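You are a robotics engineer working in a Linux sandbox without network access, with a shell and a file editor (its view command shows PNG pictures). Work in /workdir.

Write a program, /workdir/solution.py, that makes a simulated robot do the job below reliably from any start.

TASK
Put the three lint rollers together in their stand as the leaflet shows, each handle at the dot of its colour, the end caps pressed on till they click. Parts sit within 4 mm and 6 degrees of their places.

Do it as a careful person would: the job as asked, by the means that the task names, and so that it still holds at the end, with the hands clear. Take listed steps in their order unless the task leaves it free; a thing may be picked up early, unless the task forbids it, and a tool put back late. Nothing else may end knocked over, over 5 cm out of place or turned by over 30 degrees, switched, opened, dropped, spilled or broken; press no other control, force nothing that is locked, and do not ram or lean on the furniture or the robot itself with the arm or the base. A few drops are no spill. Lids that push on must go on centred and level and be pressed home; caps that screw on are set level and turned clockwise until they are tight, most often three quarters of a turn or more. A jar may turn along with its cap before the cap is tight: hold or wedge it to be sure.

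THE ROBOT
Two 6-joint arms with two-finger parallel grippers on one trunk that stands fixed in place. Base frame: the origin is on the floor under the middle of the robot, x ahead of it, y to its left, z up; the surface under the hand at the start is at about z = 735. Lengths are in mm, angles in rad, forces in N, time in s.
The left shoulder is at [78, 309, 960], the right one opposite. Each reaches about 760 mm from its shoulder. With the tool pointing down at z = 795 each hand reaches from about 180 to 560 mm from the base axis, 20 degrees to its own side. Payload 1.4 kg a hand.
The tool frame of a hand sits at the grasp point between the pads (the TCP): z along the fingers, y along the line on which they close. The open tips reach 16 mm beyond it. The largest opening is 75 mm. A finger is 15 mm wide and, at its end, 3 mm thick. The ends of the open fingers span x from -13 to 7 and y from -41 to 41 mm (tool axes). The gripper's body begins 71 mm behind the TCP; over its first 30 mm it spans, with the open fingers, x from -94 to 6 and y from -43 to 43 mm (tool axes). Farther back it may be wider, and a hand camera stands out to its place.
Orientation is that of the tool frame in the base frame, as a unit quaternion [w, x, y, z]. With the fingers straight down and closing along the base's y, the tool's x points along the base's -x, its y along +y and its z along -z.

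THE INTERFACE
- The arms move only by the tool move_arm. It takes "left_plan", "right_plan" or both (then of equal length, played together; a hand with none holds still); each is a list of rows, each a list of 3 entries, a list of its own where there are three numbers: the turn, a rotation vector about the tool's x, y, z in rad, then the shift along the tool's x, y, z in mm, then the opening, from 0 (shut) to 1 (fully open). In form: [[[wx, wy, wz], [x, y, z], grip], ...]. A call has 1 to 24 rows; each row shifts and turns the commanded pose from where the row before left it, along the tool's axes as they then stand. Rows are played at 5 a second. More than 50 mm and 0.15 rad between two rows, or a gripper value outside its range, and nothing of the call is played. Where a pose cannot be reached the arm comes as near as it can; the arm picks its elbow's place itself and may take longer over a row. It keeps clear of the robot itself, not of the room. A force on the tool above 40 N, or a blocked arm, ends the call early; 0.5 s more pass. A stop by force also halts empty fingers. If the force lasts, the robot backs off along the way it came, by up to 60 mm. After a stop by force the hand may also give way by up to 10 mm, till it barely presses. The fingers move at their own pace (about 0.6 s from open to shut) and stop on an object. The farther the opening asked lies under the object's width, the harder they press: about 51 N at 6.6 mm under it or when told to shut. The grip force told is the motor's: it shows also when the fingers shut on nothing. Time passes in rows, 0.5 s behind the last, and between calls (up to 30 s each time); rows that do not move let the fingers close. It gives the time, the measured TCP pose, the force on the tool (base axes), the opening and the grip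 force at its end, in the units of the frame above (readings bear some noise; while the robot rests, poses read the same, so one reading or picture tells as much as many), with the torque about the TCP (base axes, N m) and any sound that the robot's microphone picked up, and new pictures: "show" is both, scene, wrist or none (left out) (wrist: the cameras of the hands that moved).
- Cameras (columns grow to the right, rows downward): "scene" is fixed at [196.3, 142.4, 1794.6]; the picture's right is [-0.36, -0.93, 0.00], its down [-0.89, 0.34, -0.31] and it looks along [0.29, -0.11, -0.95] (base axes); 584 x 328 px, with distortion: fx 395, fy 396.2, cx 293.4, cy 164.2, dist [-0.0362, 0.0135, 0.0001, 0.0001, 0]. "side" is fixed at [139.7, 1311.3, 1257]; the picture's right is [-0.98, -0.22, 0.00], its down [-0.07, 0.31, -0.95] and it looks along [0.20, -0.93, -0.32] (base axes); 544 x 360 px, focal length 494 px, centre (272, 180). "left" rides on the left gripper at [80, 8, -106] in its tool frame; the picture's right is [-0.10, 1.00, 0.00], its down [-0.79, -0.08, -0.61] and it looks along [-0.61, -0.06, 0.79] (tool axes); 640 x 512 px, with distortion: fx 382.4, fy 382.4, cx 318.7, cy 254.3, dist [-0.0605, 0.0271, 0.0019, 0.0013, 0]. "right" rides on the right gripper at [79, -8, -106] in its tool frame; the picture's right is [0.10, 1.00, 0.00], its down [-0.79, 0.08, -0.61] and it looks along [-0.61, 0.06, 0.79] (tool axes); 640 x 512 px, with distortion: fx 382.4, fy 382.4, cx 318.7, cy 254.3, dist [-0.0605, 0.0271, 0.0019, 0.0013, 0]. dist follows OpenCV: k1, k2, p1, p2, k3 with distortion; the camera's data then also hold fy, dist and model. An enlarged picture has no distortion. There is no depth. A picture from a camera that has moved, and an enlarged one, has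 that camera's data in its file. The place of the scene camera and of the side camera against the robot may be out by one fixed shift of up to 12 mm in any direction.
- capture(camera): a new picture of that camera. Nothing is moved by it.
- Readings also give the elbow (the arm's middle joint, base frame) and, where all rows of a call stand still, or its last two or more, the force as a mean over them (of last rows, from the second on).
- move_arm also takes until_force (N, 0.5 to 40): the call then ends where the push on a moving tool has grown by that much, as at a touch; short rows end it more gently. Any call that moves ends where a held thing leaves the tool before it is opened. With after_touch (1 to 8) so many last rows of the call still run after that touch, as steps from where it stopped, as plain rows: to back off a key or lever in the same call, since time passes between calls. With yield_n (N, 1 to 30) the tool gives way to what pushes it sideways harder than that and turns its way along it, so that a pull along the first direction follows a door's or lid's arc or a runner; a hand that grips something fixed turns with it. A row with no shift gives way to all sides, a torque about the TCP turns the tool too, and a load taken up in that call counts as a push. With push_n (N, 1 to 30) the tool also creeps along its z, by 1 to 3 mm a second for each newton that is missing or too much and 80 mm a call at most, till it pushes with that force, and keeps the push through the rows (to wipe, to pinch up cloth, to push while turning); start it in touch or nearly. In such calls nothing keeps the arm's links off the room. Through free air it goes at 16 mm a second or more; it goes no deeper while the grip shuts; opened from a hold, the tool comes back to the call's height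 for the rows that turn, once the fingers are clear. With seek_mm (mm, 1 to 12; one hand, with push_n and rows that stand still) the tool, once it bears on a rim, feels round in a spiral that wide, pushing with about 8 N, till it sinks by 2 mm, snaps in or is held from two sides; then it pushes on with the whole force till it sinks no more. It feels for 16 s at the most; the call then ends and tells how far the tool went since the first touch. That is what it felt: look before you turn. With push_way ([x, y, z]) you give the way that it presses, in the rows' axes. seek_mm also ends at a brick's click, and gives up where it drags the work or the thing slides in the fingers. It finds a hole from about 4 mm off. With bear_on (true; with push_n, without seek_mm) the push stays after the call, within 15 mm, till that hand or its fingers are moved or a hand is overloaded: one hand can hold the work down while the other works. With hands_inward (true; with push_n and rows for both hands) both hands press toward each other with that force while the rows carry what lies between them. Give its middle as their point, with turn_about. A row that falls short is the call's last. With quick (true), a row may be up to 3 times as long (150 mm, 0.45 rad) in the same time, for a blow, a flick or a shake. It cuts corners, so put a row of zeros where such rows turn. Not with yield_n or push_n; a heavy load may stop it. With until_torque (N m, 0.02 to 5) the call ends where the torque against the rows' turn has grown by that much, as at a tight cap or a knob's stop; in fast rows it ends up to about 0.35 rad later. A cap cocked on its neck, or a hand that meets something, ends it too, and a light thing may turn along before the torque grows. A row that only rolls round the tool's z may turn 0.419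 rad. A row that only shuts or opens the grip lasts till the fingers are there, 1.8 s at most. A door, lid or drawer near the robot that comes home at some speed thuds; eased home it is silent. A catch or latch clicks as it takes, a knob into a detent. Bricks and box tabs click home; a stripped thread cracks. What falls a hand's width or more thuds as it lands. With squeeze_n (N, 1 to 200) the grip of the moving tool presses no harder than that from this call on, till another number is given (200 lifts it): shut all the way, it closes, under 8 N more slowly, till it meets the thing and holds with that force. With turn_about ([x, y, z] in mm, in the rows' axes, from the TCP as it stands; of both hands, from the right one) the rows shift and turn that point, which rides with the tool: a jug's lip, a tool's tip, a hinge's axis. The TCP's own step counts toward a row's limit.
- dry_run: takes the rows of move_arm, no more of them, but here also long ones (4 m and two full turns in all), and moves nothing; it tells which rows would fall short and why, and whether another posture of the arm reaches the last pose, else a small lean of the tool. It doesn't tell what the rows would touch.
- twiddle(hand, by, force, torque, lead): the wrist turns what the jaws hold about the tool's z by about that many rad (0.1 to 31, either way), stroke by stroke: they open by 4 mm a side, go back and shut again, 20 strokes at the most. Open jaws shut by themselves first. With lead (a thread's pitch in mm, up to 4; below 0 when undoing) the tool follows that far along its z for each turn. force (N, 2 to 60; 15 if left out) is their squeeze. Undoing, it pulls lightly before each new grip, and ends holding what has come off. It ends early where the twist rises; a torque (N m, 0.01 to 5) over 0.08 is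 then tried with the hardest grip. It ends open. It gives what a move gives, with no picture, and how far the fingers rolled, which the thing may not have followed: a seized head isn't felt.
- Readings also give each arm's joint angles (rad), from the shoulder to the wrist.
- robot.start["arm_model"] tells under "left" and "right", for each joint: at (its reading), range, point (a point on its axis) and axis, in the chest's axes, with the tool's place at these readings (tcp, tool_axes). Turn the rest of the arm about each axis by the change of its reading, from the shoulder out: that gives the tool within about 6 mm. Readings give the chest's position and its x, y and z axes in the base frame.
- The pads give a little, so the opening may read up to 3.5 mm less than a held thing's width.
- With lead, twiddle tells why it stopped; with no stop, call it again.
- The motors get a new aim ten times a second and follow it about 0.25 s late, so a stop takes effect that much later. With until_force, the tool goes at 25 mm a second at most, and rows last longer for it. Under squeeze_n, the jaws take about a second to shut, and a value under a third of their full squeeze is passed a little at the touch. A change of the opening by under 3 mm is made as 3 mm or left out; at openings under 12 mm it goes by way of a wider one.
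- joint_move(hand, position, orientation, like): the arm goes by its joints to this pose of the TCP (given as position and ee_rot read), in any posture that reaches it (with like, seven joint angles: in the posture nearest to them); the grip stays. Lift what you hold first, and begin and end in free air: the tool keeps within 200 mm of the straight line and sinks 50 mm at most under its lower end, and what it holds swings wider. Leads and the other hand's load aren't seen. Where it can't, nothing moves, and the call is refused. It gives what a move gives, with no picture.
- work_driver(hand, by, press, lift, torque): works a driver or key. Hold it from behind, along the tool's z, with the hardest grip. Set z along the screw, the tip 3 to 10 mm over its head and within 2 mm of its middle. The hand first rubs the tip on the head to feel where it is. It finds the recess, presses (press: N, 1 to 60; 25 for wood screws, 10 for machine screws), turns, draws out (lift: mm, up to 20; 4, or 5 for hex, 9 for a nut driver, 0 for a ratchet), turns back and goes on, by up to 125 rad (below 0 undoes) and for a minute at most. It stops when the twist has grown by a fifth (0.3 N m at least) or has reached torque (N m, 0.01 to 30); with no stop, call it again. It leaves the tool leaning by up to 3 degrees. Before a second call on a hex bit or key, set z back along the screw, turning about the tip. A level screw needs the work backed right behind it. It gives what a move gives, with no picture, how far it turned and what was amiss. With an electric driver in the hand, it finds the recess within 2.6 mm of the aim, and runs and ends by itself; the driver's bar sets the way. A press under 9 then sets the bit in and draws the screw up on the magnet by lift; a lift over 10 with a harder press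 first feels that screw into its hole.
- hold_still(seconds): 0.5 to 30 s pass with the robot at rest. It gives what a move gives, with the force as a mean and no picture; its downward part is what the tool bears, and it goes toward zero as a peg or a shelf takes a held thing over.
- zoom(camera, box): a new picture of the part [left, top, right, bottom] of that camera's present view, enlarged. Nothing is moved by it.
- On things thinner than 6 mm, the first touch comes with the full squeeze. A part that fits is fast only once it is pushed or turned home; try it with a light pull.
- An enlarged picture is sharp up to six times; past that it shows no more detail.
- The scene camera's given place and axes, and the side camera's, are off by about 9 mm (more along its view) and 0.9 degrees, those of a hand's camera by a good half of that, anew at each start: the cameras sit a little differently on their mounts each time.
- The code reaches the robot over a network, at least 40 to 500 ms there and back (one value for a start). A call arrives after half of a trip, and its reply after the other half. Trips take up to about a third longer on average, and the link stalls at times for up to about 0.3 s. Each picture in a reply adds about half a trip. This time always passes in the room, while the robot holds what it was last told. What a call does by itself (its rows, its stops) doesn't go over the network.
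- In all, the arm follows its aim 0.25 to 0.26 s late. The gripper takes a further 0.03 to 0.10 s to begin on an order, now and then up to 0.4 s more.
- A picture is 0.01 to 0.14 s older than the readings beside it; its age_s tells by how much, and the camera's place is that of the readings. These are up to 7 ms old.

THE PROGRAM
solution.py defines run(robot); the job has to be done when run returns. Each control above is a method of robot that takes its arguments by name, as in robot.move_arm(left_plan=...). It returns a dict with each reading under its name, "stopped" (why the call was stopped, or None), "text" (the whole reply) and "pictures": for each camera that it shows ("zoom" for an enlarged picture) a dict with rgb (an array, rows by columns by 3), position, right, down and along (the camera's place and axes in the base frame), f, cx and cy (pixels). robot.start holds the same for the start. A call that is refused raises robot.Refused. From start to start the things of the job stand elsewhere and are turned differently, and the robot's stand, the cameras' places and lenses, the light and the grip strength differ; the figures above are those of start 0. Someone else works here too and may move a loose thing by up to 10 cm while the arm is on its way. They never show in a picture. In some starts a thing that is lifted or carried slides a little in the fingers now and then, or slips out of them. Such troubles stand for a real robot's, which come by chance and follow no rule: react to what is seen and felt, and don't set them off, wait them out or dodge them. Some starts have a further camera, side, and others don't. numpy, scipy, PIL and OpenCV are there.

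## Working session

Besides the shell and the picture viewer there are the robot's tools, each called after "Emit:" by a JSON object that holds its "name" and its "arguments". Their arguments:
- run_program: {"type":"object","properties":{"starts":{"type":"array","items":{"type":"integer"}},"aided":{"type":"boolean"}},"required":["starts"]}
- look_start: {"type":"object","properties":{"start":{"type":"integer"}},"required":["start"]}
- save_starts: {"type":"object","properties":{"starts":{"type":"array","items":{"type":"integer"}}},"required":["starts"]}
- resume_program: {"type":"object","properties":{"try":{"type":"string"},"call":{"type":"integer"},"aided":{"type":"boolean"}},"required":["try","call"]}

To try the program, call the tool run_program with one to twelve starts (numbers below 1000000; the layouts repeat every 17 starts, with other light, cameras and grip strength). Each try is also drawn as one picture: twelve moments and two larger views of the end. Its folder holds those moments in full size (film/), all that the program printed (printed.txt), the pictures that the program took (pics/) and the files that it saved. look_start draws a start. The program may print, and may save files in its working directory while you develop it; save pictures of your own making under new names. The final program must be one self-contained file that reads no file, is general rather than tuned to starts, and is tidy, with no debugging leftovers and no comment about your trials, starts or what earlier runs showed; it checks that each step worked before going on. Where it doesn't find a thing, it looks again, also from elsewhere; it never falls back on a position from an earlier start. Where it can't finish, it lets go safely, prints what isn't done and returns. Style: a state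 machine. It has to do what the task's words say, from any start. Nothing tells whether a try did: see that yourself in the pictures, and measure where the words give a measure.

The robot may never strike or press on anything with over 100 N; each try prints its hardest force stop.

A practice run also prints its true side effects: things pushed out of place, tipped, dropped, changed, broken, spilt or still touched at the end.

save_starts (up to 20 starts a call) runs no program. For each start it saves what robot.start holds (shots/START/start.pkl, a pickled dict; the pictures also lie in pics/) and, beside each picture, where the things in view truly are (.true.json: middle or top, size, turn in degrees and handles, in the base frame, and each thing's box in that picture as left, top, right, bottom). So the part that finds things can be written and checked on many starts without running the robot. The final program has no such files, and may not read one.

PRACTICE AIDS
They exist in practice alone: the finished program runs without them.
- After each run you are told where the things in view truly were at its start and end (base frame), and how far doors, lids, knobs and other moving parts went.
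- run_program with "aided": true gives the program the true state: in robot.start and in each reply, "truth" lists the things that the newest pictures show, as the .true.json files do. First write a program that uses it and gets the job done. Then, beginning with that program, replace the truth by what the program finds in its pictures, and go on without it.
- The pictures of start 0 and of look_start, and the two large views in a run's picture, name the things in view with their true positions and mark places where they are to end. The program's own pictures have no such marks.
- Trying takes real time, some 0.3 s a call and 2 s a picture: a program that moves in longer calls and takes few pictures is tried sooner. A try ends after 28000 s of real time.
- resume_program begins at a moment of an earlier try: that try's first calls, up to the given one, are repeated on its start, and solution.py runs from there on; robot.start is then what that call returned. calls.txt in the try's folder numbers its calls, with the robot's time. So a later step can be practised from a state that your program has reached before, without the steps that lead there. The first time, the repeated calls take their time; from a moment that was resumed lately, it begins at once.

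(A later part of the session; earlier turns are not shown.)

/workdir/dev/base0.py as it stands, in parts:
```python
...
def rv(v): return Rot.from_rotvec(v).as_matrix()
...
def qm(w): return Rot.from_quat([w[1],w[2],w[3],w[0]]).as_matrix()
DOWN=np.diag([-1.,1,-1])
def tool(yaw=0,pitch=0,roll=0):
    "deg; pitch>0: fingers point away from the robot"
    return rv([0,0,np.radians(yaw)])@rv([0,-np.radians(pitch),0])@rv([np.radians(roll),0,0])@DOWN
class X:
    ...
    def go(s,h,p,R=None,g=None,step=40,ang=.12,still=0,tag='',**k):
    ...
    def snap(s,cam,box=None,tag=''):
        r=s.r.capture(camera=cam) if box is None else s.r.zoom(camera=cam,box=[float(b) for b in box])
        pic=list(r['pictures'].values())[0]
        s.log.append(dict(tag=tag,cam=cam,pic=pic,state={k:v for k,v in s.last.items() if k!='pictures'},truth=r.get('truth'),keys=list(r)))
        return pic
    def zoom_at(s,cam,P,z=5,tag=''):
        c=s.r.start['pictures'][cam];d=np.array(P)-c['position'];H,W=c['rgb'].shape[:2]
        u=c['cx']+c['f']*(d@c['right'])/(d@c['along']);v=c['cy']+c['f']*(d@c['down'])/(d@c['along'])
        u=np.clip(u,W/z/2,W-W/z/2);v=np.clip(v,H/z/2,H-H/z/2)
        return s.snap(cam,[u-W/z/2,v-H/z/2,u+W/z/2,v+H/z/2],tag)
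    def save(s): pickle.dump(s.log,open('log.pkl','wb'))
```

View /workdir/tmp/m.png

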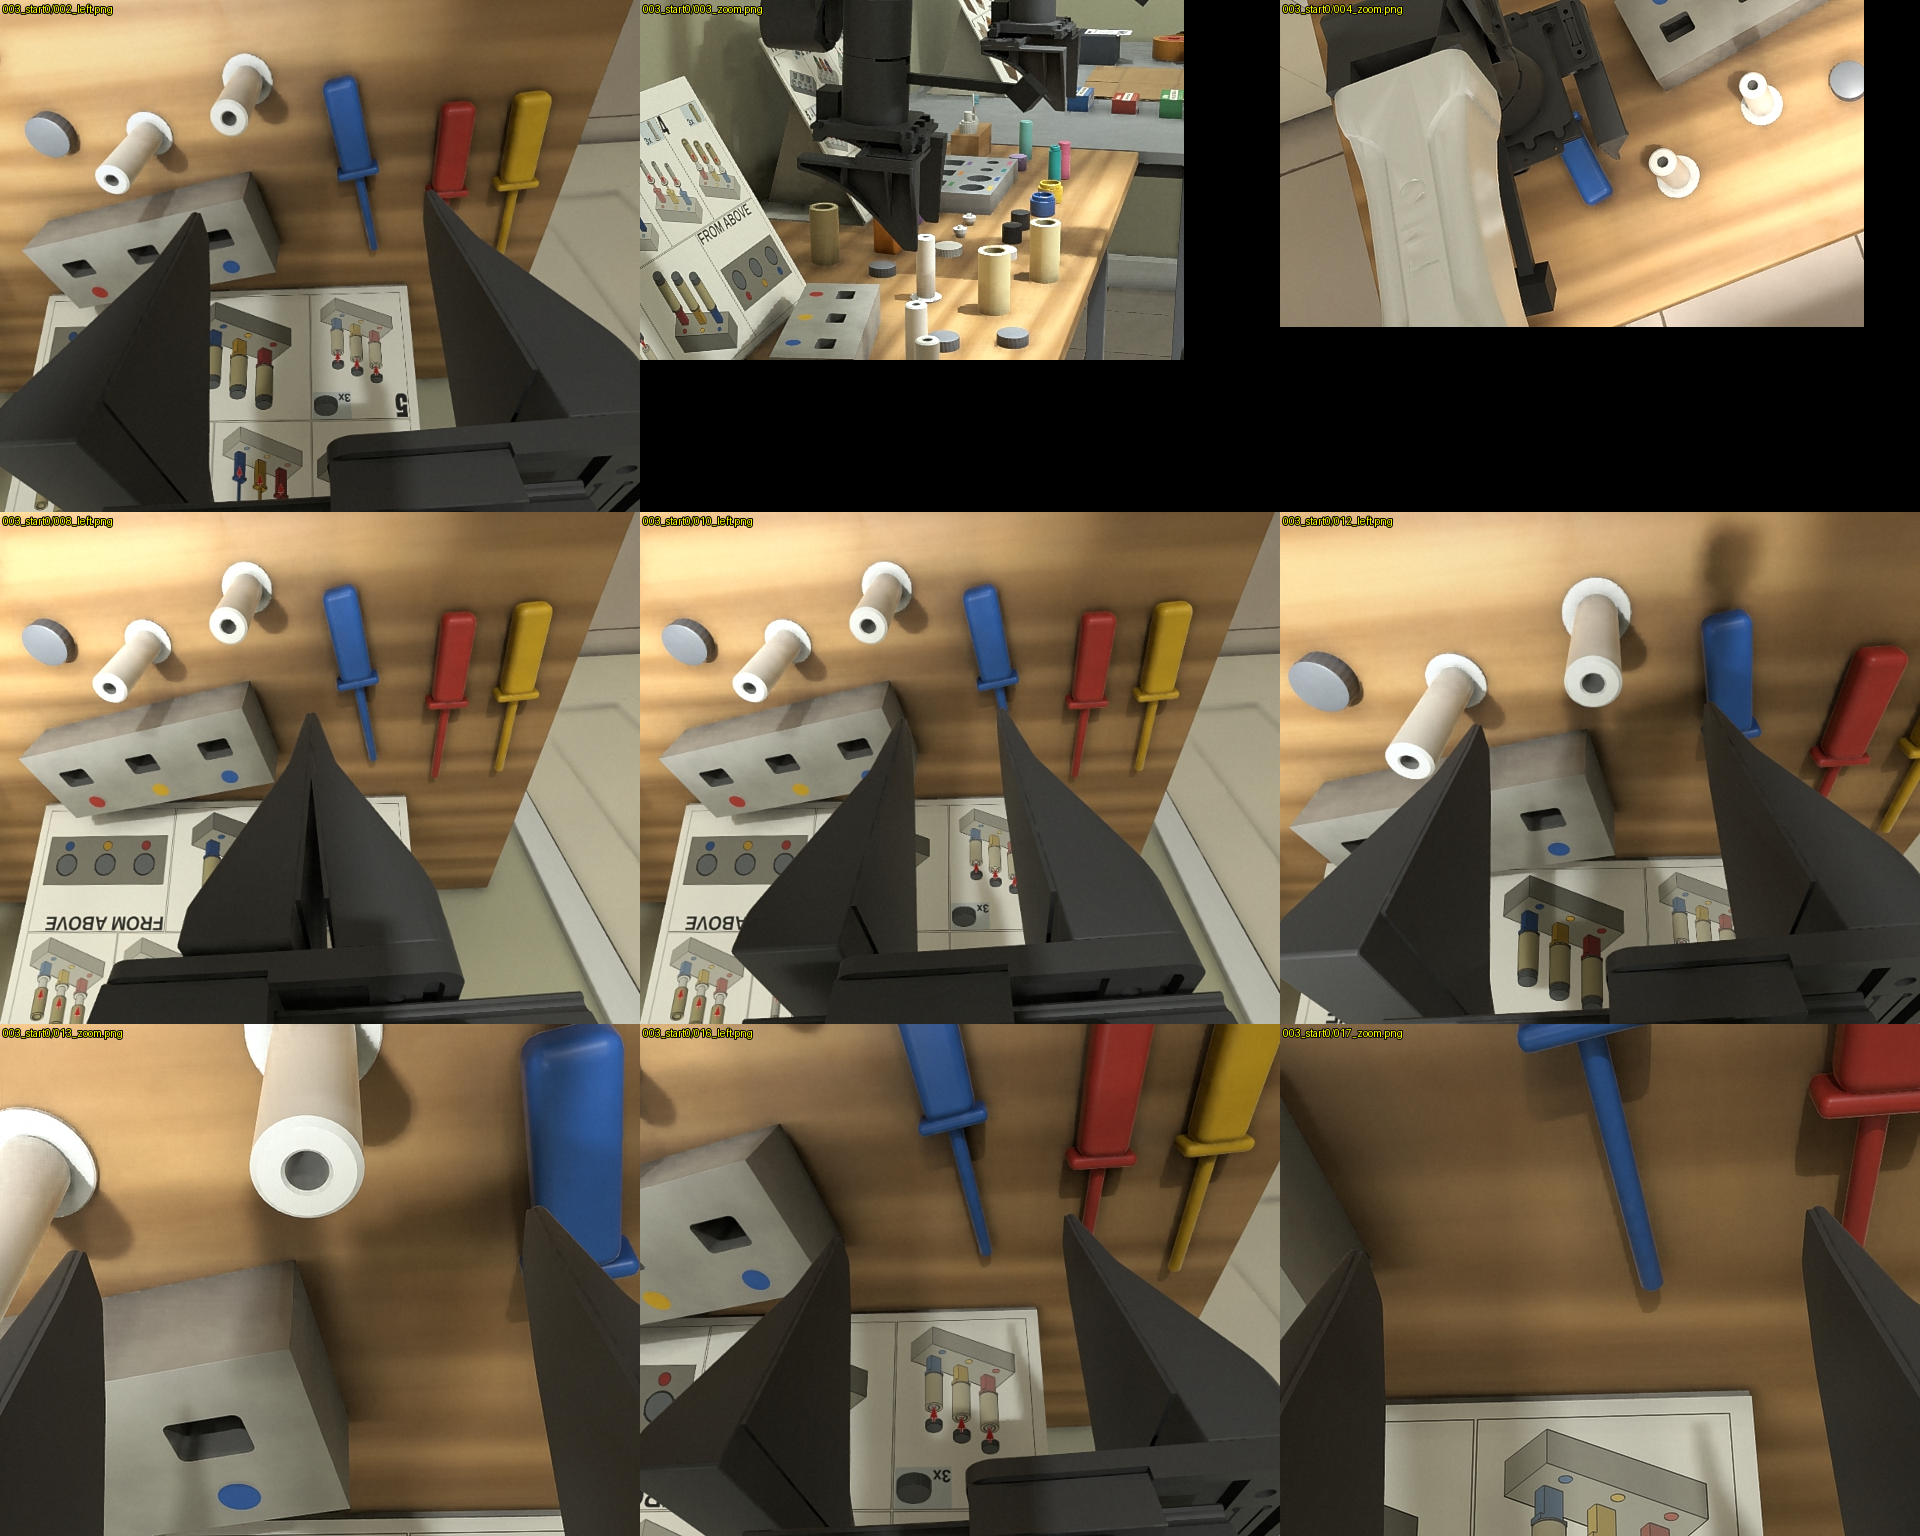

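View /workdir/tmp/m2.png

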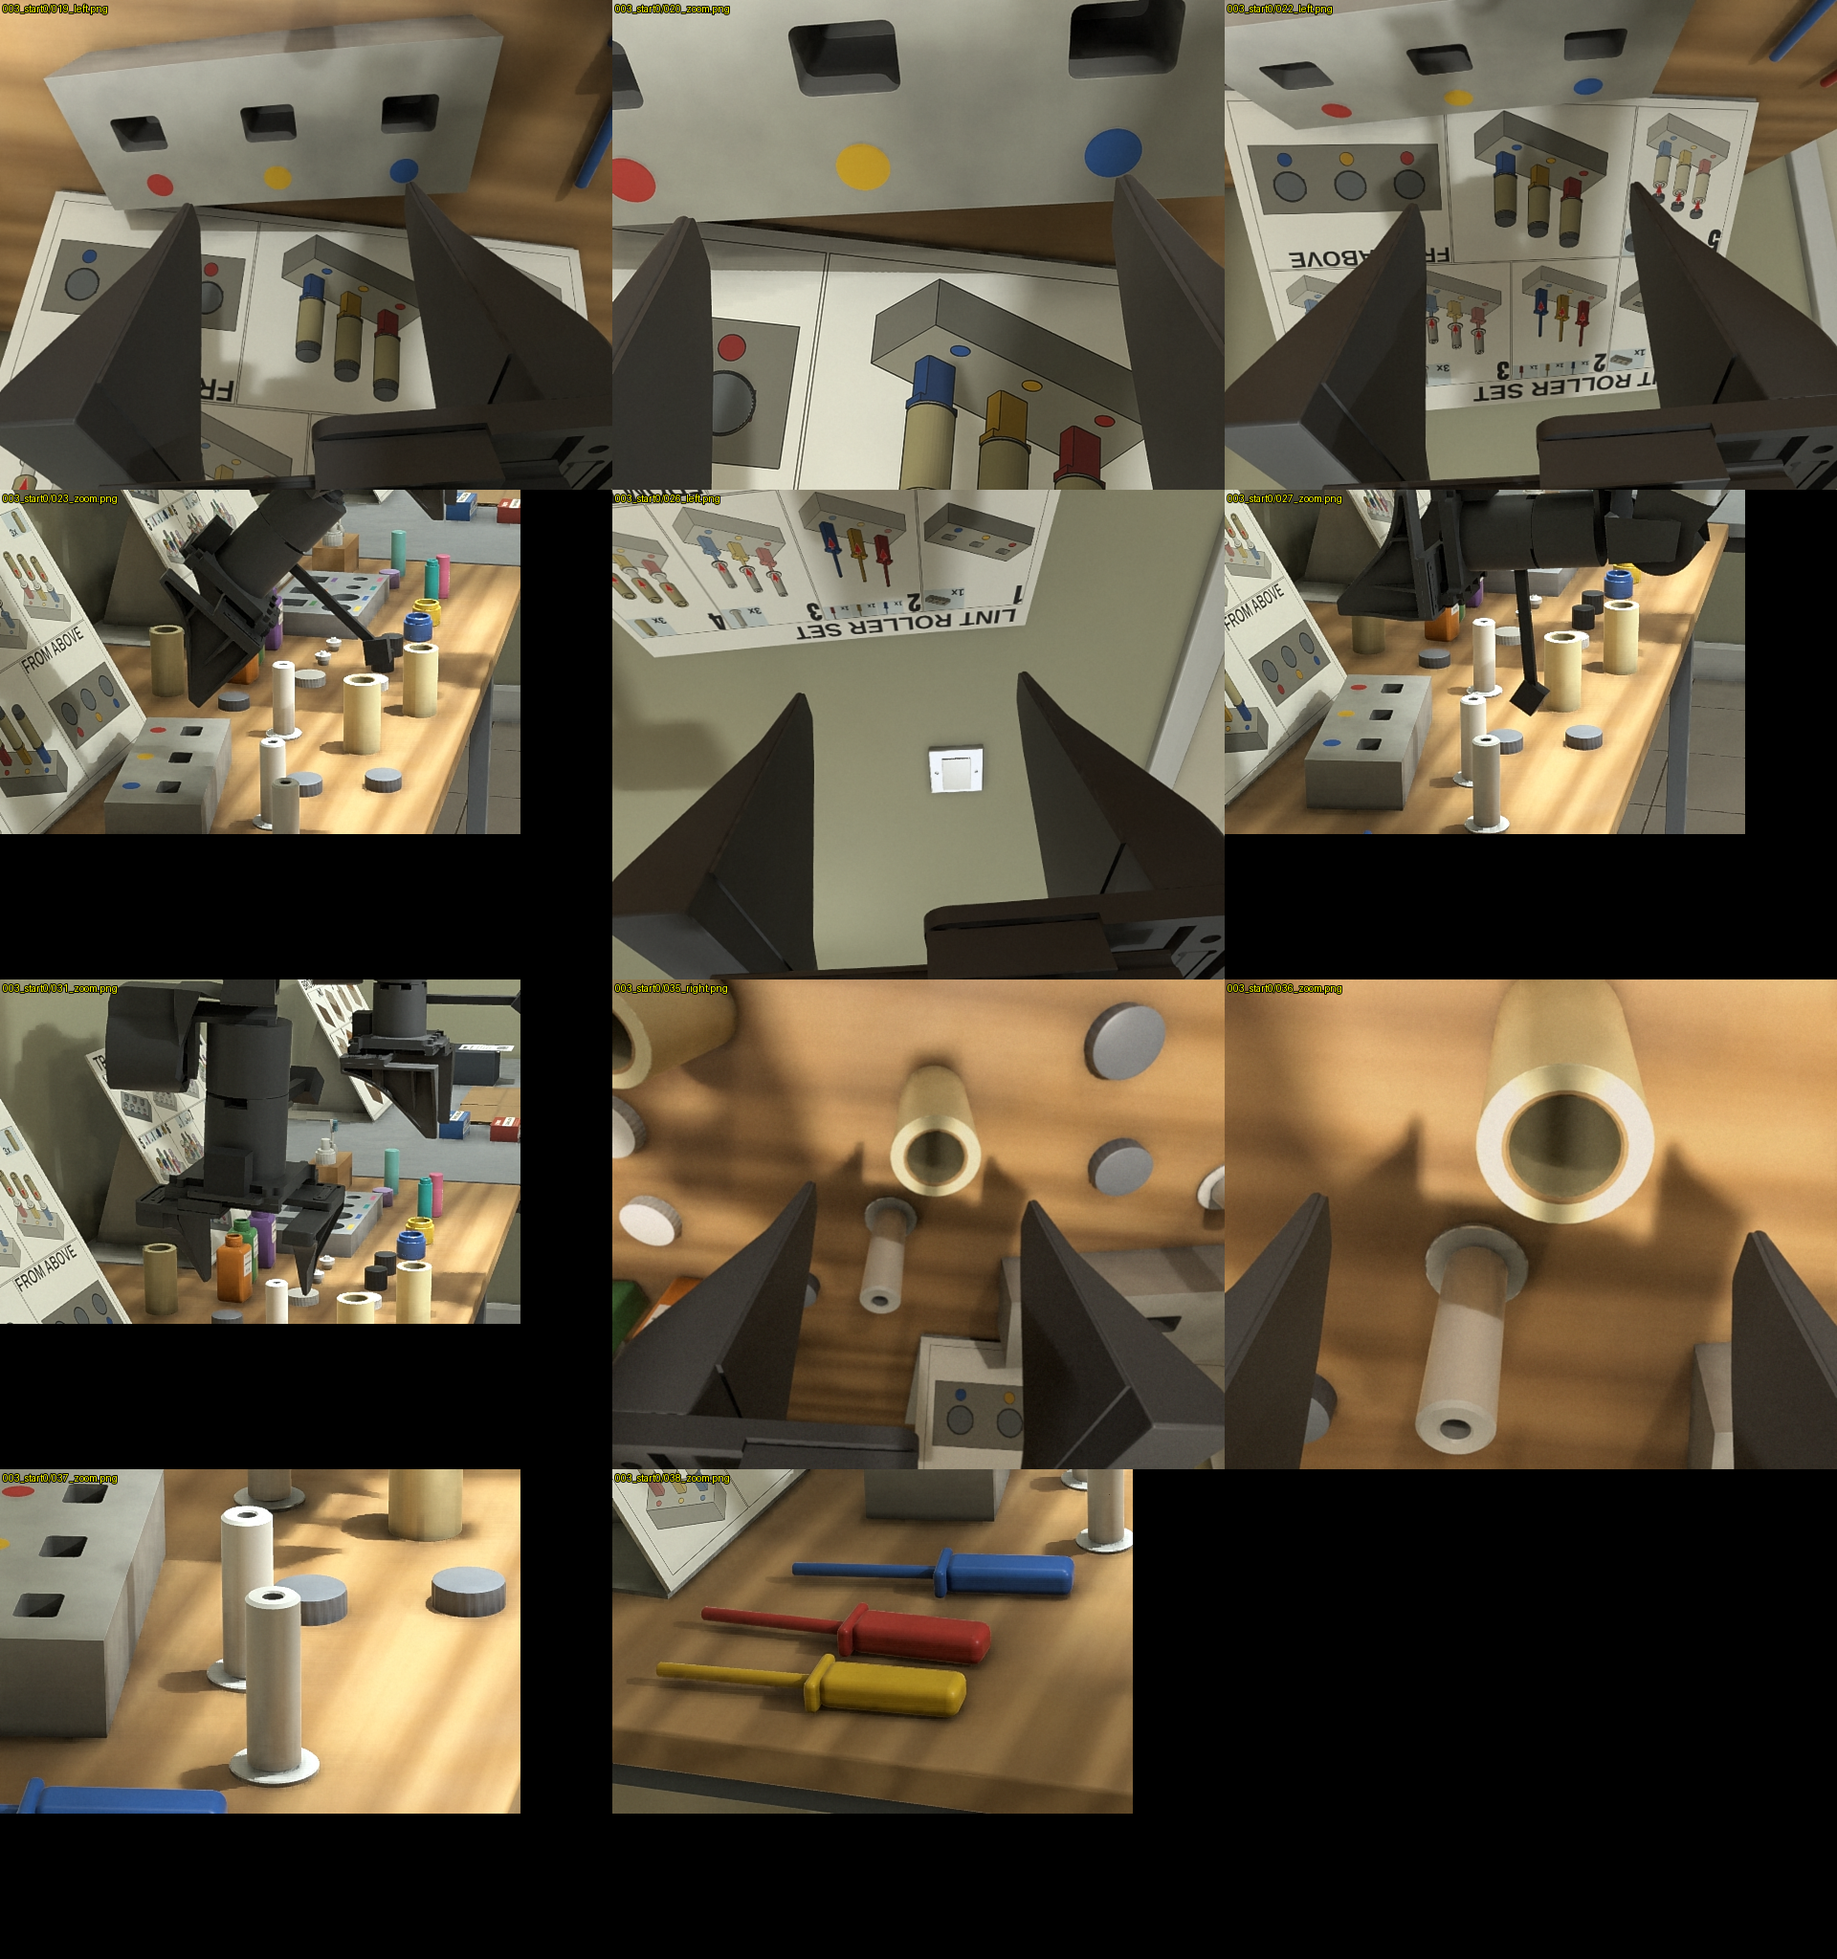

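```bash
cd /workdir; cat > dev/m1.py <<'EOF'
import pickle,numpy as np,cv2
L=pickle.load(open('runs/003_start0/log.pkl','rb'))
for i,l in enumerate(L): print(i,l['cam'],l['pic']['rgb'].shape,l['pic']['f'],l['pic']['cx'],l['pic']['cy'],list(l['pic']))
p=L[9]['pic']
K=np.array([[p['f'],0,p['cx']],[0,p['f'],p['cy']],[0,0,1]]);D=np.array(p['dist'])
s=1920/1864
px=np.array([[45,79],[511,37],[474,194],[118,212]])*s
X=np.array([[-110,42,46],[110,42,46],[110,-42,46],[-110,-42,46]],float)
ok,r,t=cv2.solvePnP(X,px,K,D,flags=cv2.SOLVEPNP_IPPE)
R=cv2.Rodrigues(r)[0];print(R,-R.T@t)
g=np.stack(np.meshgrid(np.arange(-115,115,1/7),np.arange(47,-47,-1/7)),-1);G=np.concatenate([g,np.full(g.shape[:2]+(1,),46.)],-1)
uv=cv2.projectPoints(G.reshape(-1,3),r,t,K,D)[0].reshape(g.shape).astype(np.float32)
im=cv2.remap(p['rgb'],uv[...,0],uv[...,1],cv2.INTER_CUBIC)
for x in range(-110,111,10): cv2.line(im,((x+115)*7,0),((x+115)*7,20),(255,0,0))
for y in range(-40,41,10): cv2.line(im,(0,(47-y)*7),(20,(47-y)*7),(255,0,0))
cv2.imwrite('tmp/m.png',im[...,::-1])
EOF
python3 dev/m1.py; cat runs/003_start0/calls.txt | head -20
```

```text
0 left (512, 640, 3) 382.4 318.7 254.3 ['position', 'right', 'down', 'along', 'f', 'cx', 'cy', 'fy', 'dist', 'model', 'age_s', 'rgb']
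1 side (360, 544, 3) 1236.4 313.0 282.0 ['position', 'right', 'down', 'along', 'f', 'cx', 'cy', 'age_s', 'rgb']
2 scene (327, 584, 3) 1170.8 619.2 -19.3 ['position', 'right', 'down', 'along', 'f', 'cx', 'cy', 'age_s', 'rgb']
3 left (512, 640, 3) 382.4 318.7 254.3 ['position', 'right', 'down', 'along', 'f', 'cx', 'cy', 'fy', 'dist', 'model', 'age_s', 'rgb']
4 left (512, 640, 3) 382.4 318.7 254.3 ['position', 'right', 'down', 'along', 'f', 'cx', 'cy', 'fy', 'dist', 'model', 'age_s', 'rgb']
5 left (512, 640, 3) 382.4 318.7 254.3 ['position', 'right', 'down', 'along', 'f', 'cx', 'cy', 'fy', 'dist', 'model', 'age_s', 'rgb']
6 left (512, 640, 3) 749.8 317.9 309.7 ['position', 'right', 'down', 'along', 'f', 'cx', 'cy', 'age_s', 'rgb']
7 left (512, 640, 3) 382.4 318.7 254.3 ['position', 'right', 'down', 'along', 'f', 'cx', 'cy', 'fy', 'dist', 'model', 'age_s', 'rgb']
8 left (512, 640, 3) 749.8 317.9 309.7 ['position', 'right', 'down', 'along', 'f', 'cx', 'cy', 'age_s', 'rgb']
9 left (512, 640, 3) 382.4 318.7 254.3 ['position', 'right', 'down', 'along', 'f', 'cx', 'cy', 'fy', 'dist', 'model', 'age_s', 'rgb']
10 left (512, 640, 3) 749.8 317.9 309.7 ['position', 'right', 'down', 'along', 'f', 'cx', 'cy', 'age_s', 'rgb']
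11 left (512, 640, 3) 382.4 318.7 254.3 ['position', 'right', 'down', 'along', 'f', 'cx', 'cy', 'fy', 'dist', 'model', 'age_s', 'rgb']
12 side (360, 544, 3) 1483.6 329.1 236.7 ['position', 'right', 'down', 'along', 'f', 'cx', 'cy', 'age_s', 'rgb']
13 left (512, 640, 3) 382.4 318.7 254.3 ['position', 'right', 'down', 'along', 'f', 'cx', 'cy', 'fy', 'dist', 'model', 'age_s', 'rgb']
14 side (360, 544, 3) 1483.6 303.9 192.0 ['position', 'right', 'down', 'along', 'f', 'cx', 'cy', 'age_s', 'rgb']
15 side (360, 544, 3) 1483.1 322.1 371.0 ['position', 'right', 'down', 'along', 'f', 'cx', 'cy', 'age_s', 'rgb']
16 right (512, 640, 3) 382.4 318.7 254.3 ['position', 'right', 'down', 'along', 'f', 'cx', 'cy', 'fy', 'dist', 'model', 'age_s', 'rgb']
17 right (512, 640, 3) 749.8 317.9 309.7 ['position', 'right', 'down', 'along', 'f', 'cx', 'cy', 'age_s', 'rgb']
18 side (360, 544, 3) 2966.2 346.7 -5.9 ['position', 'right', 'down', 'along', 'f', 'cx', 'cy', 'age_s', 'rgb']
19 side (360, 544, 3) 1978.2 556.0 -136.8 ['position', 'right', 'down', 'along', 'f', 'cx', 'cy', 'age_s', 'rgb']
[[ 0.9919986  -0.04688757  0.11721914]
 [ 0.04741299  0.99887393 -0.00169639]
 [-0.1170076   0.00724053  0.99310462]] [[  40.38810395]
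 [  22.90032375]
 [-159.17837235]]
1 1.6 s move_arm
2 1.7 s capture
3 1.8 s zoom
4 1.9 s zoom
5 3.3 s move_arm
6 5.5 s move_arm
7 5.6 s capture
8 7.6 s move_arm
9 7.7 s capture
10 9.3 s move_arm
11 9.3 s capture
12 9.5 s zoom
13 10.7 s move_arm
14 10.8 s capture
15 10.9 s zoom
16 12.7 s move_arm
17 12.8 s capture
18 12.9 s zoom
19 14.9 s move_arm
20 15.0 s capture
```

View /workdir/tmp/m.png

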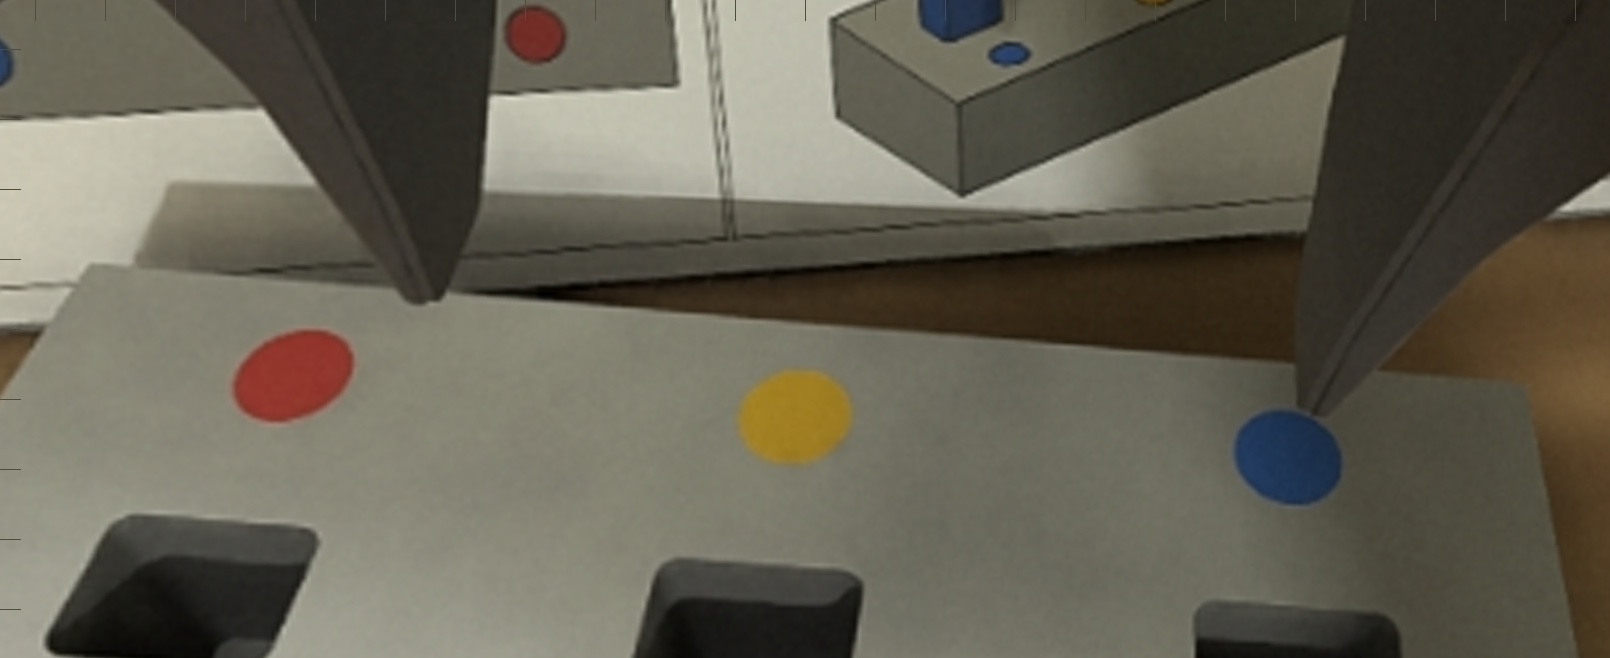

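```bash
cd /workdir; sed -i 's/^for i,l.*$//; s/,46\]/,0]/g; s/,46\.)/,0.)/; s/SOLVEPNP_IPPE/SOLVEPNP_SQPNP/' dev/m1.py; python3 dev/m1.py
```

```text
[[ 0.99482586 -0.09231588 -0.04241789]
 [-0.03791497 -0.72471354  0.68800636]
 [-0.09425473 -0.68283825 -0.72446392]] [[ 33.9181641 ]
 [ 90.73430732]
 [180.44732098]]
```

View /workdir/tmp/m.png

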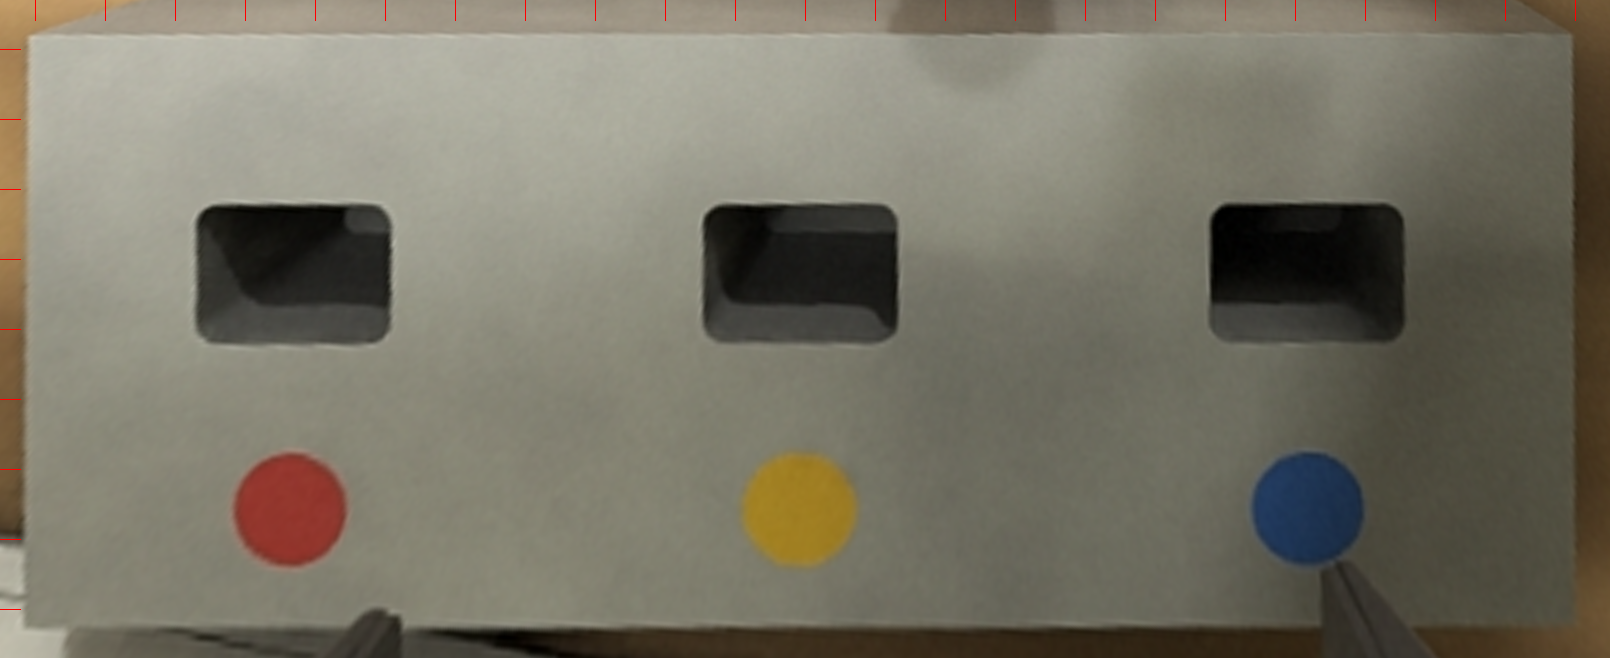

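```bash
cd /workdir; cat > dev/kin0.py <<'EOF'
class Kin:
    """Joints here: yaw, shoulder, elbow, wrist pitch, wrist yaw, roll."""
    def __init__(s, side):
        s.base=np.array([60.,300*side,960.]); s.sg=np.array([-side,1,1,1,side,side],float)
        s.lo=np.array([-2.58,-1.535,.035,-1.535,.035,-2.059]);s.hi=np.array([3.02,2.059,3.054,1.535,3.106,2.059])
        s.pt=np.array([[0,0,0],[20,0,0],[20,0,264],[265,0,324],[265,0,250],[265,0,250.]])+s.base
        s.ax=np.array([[0,0,1],[0,1,0],[0,1,0],[0,1,0],[1,0,0],[0,0,1.]])*s.sg[:,None]
        s.q0=np.array([0,0,np.pi/2,np.pi/2,np.pi/2,0]);s.tcp=np.array([221,0,83.7])+s.base
    def fk(s,q,full=False):
        R=np.eye(3);t=np.zeros(3);P=[];A=[]
        for a,p,d in zip(s.ax,s.pt,np.asarray(q)-s.q0):
            P.append(R@p+t);A.append(R@a);r=rv(a*d);t=t+R@(p-r@p);R=R@r
        return (R@s.tcp+t,R@DOWN)+((np.array(P),np.array(A)) if full else ())
    def ik(s,p,R):
        W=p-44*R[:,0]-166.3*R[:,2]-s.base
        a=np.arctan2(W[1],W[0]);Z=rv([0,0,-a]);W=Z@W;Rl=Z@R;z=Rl[:,2]
        b=np.arctan2(-z[0],-z[2])
        x,h=W[0]+74*np.sin(b)-20,W[2]+74*np.cos(b)
        L=np.hypot(245,60);d=np.hypot(x,h);c=(d*d-264**2-L*L)/(2*264*L)
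        if abs(c)>1: return None
        e=np.arccos(c);sh=np.arctan2(x,h)-np.arctan2(L*np.sin(e),264+L*c);el=e+np.arctan2(60,245)
        M=rv([0,-b,0])@Rl@DOWN
        w=np.arctan2(-M[1,2],M[2,2]);r=np.arctan2(-M[0,1],M[0,0])
        return s.q0+np.array([a,sh,el-np.pi/2,b-sh-el+np.pi/2,w,r])*s.sg
    def margin(s,p,R):
        q=s.ik(np.array(p,float),R)
        return -9 if q is None else min((q-s.lo).min(),(s.hi-q).min(),q[2]-.4)
KIN={'left':Kin(1),'right':Kin(-1)}
def q6(st,h): return np.delete(st[h+'_joint angles'],2)
EOF
cat dev/base0.py dev/kin0.py - > tmp/t.py <<'EOF'
for s in (0,5,6):
    st=pickle.load(open(f'shots/{s}/start.pkl','rb'))
    for h in KIN:
        p,R=np.array(st[h+'_position']),qm(st[h+'_ee_rot'])
        print(KIN[h].fk(q6(st,h))[0]-p,(KIN[h].ik(p,R)-q6(st,h))*1000)
rng=np.random.default_rng(0)
for h in KIN:
    q=np.array([.3,.5,1.5,.4,1.2,.7]);print(KIN[h].ik(*KIN[h].fk(q)))
k=KIN['left']
for z in (745,800,900,990):
    for pitch in (-30,-15,0,10,20,30,45,60,75,90):
        r=[x for x in range(50,800,5) if k.margin([60+x,300,z],tool(0,pitch))>.05]
        print(z,pitch,(r[0],r[-1]) if r else None,end='; ')
    print()
EOF
python3 tmp/t.py
```

```text
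[-0.25  0.3   0.02] [ 0.32  0.75 -0.82  0.46 -1.5   1.31]
[-0.26  0.2   0.08] [-0.85  0.76 -0.64 -0.05  0.15  0.22]
[-0.22  0.01 -0.1 ] [-0.03 -0.41 -0.2  -0.87  0.16 -1.08]
[-0.02 -0.17 -0.11] [ 0.23  0.2  -0.69  0.02 -0.37 -0.8 ]
[-0.07 -0.52  0.07] [-1.29  1.93 -1.44  1.2   1.43  0.72]
[0.11 0.3  0.02] [-0.26 -2.46  3.9  -2.41 -0.27 -1.33]
[0.3 0.5 1.5 0.4 1.2 0.7]
[0.3 0.5 1.5 0.4 1.2 0.7]
745 -30 (50, 350); 745 -15 (50, 425); 745 0 (75, 485); 745 10 (115, 530); 745 20 (155, 570); 745 30 (200, 615); 745 45 (260, 670); 745 60 (340, 715); 745 75 (480, 740); 745 90 (600, 740); 
800 -30 (50, 330); 800 -15 (50, 415); 800 0 (50, 480); 800 10 (70, 520); 800 20 (120, 565); 800 30 (170, 610); 800 45 (250, 670); 800 60 (305, 715); 800 75 (435, 750); 800 90 (575, 760); 
900 -30 (50, 245); 900 -15 (50, 350); 900 0 (50, 445); 900 10 (50, 495); 900 20 (50, 540); 900 30 (50, 585); 900 45 (120, 650); 900 60 (185, 710); 900 75 (330, 750); 900 90 (485, 770); 
990 -30 None; 990 -15 None; 990 0 (100, 350); 990 10 (80, 435); 990 20 (65, 495); 990 30 (55, 540); 990 45 (90, 615); 990 60 (135, 680); 990 75 (205, 735); 990 90 (325, 765); 
```

```bash
cd /workdir; cat dev/base0.py dev/kin0.py - > solution.py <<'EOF'
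def jgo(x,h,p,R,**k):
    K=KIN[h];qa=K.ik(*x.cmd[h]);qb=K.ik(np.array(p,float),R)
    n=int(np.abs(qb-qa).max()/.06)+1
    rows=[]
    for i in range(1,n+1):
        pp,RR=K.fk(qa+(qb-qa)*i/n);rows+=x.rows(h,pp,RR,45,.14);x.cmd[h]=(pp,RR)
    rows+=[[[0,0,0],[0,0,0],x.g[h]]]*2
    while rows:
        x.last=x.r.move_arm(**{h+'_plan':rows[:24]});rows=rows[24:]
        if x.last['stopped']: print('STOP',x.last['stopped'])
    return qa,qb
def run(robot):
    x=X(robot);rng=np.random.default_rng(1)
    S=np.array([t for t in robot.start['truth'] if t['name']=='roller stand'][0]['centre']);S[2]=781
    park={'left':([250,520,1020],tool(40,10)),'right':([250,-480,1020],tool(-40,10))}
    for h in park: jgo(x,h,*park[h])
    x.snap('scene',tag='scene');x.zoom_at('scene',S,4,tag='scene')
    for h,N in(('left',40),('right',20)):
        x.snap(h,tag='park');x.g[h]=0.;n=0
        while n<N:
            R=tool(rng.uniform(-70,70)+(40 if h=='right' else 0),rng.uniform(-15,50),rng.uniform(-20,20))
            a=np.radians(rng.uniform(12,24));d=R@np.array([-np.sin(a),rng.uniform(-.15,.15),np.cos(a)])
            p=S-d*rng.uniform(220,380)-R@[80,0,-106]
            if p[2]<880 or p[2]>1060 or p[0]>S[0]+60 or KIN[h].margin(p,R)<.1: continue
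            n+=1;qa,qb=jgo(x,h,p,R);x.snap(h,tag='cal');x.log[-1].update(qa=qa,qb=qb)
        if h=='left':
            p=S+[-90,0,110];R=tool(0,25);jgo(x,h,p+[0,0,60],R);x.go(h,p,R);x.snap(h,tag='step');x.log[-1].update(qb=KIN[h].ik(p,R))
            for ax in range(3):
                for d in [2]*4+[-2]*8+[2]*4:
                    p=p+np.eye(3)[ax]*d;x.go(h,p,R);x.snap(h,tag='step');x.log[-1].update(qb=KIN[h].ik(p,R))
        jgo(x,h,*park[h])
    x.save()
EOF
```

```text
(no output)
```

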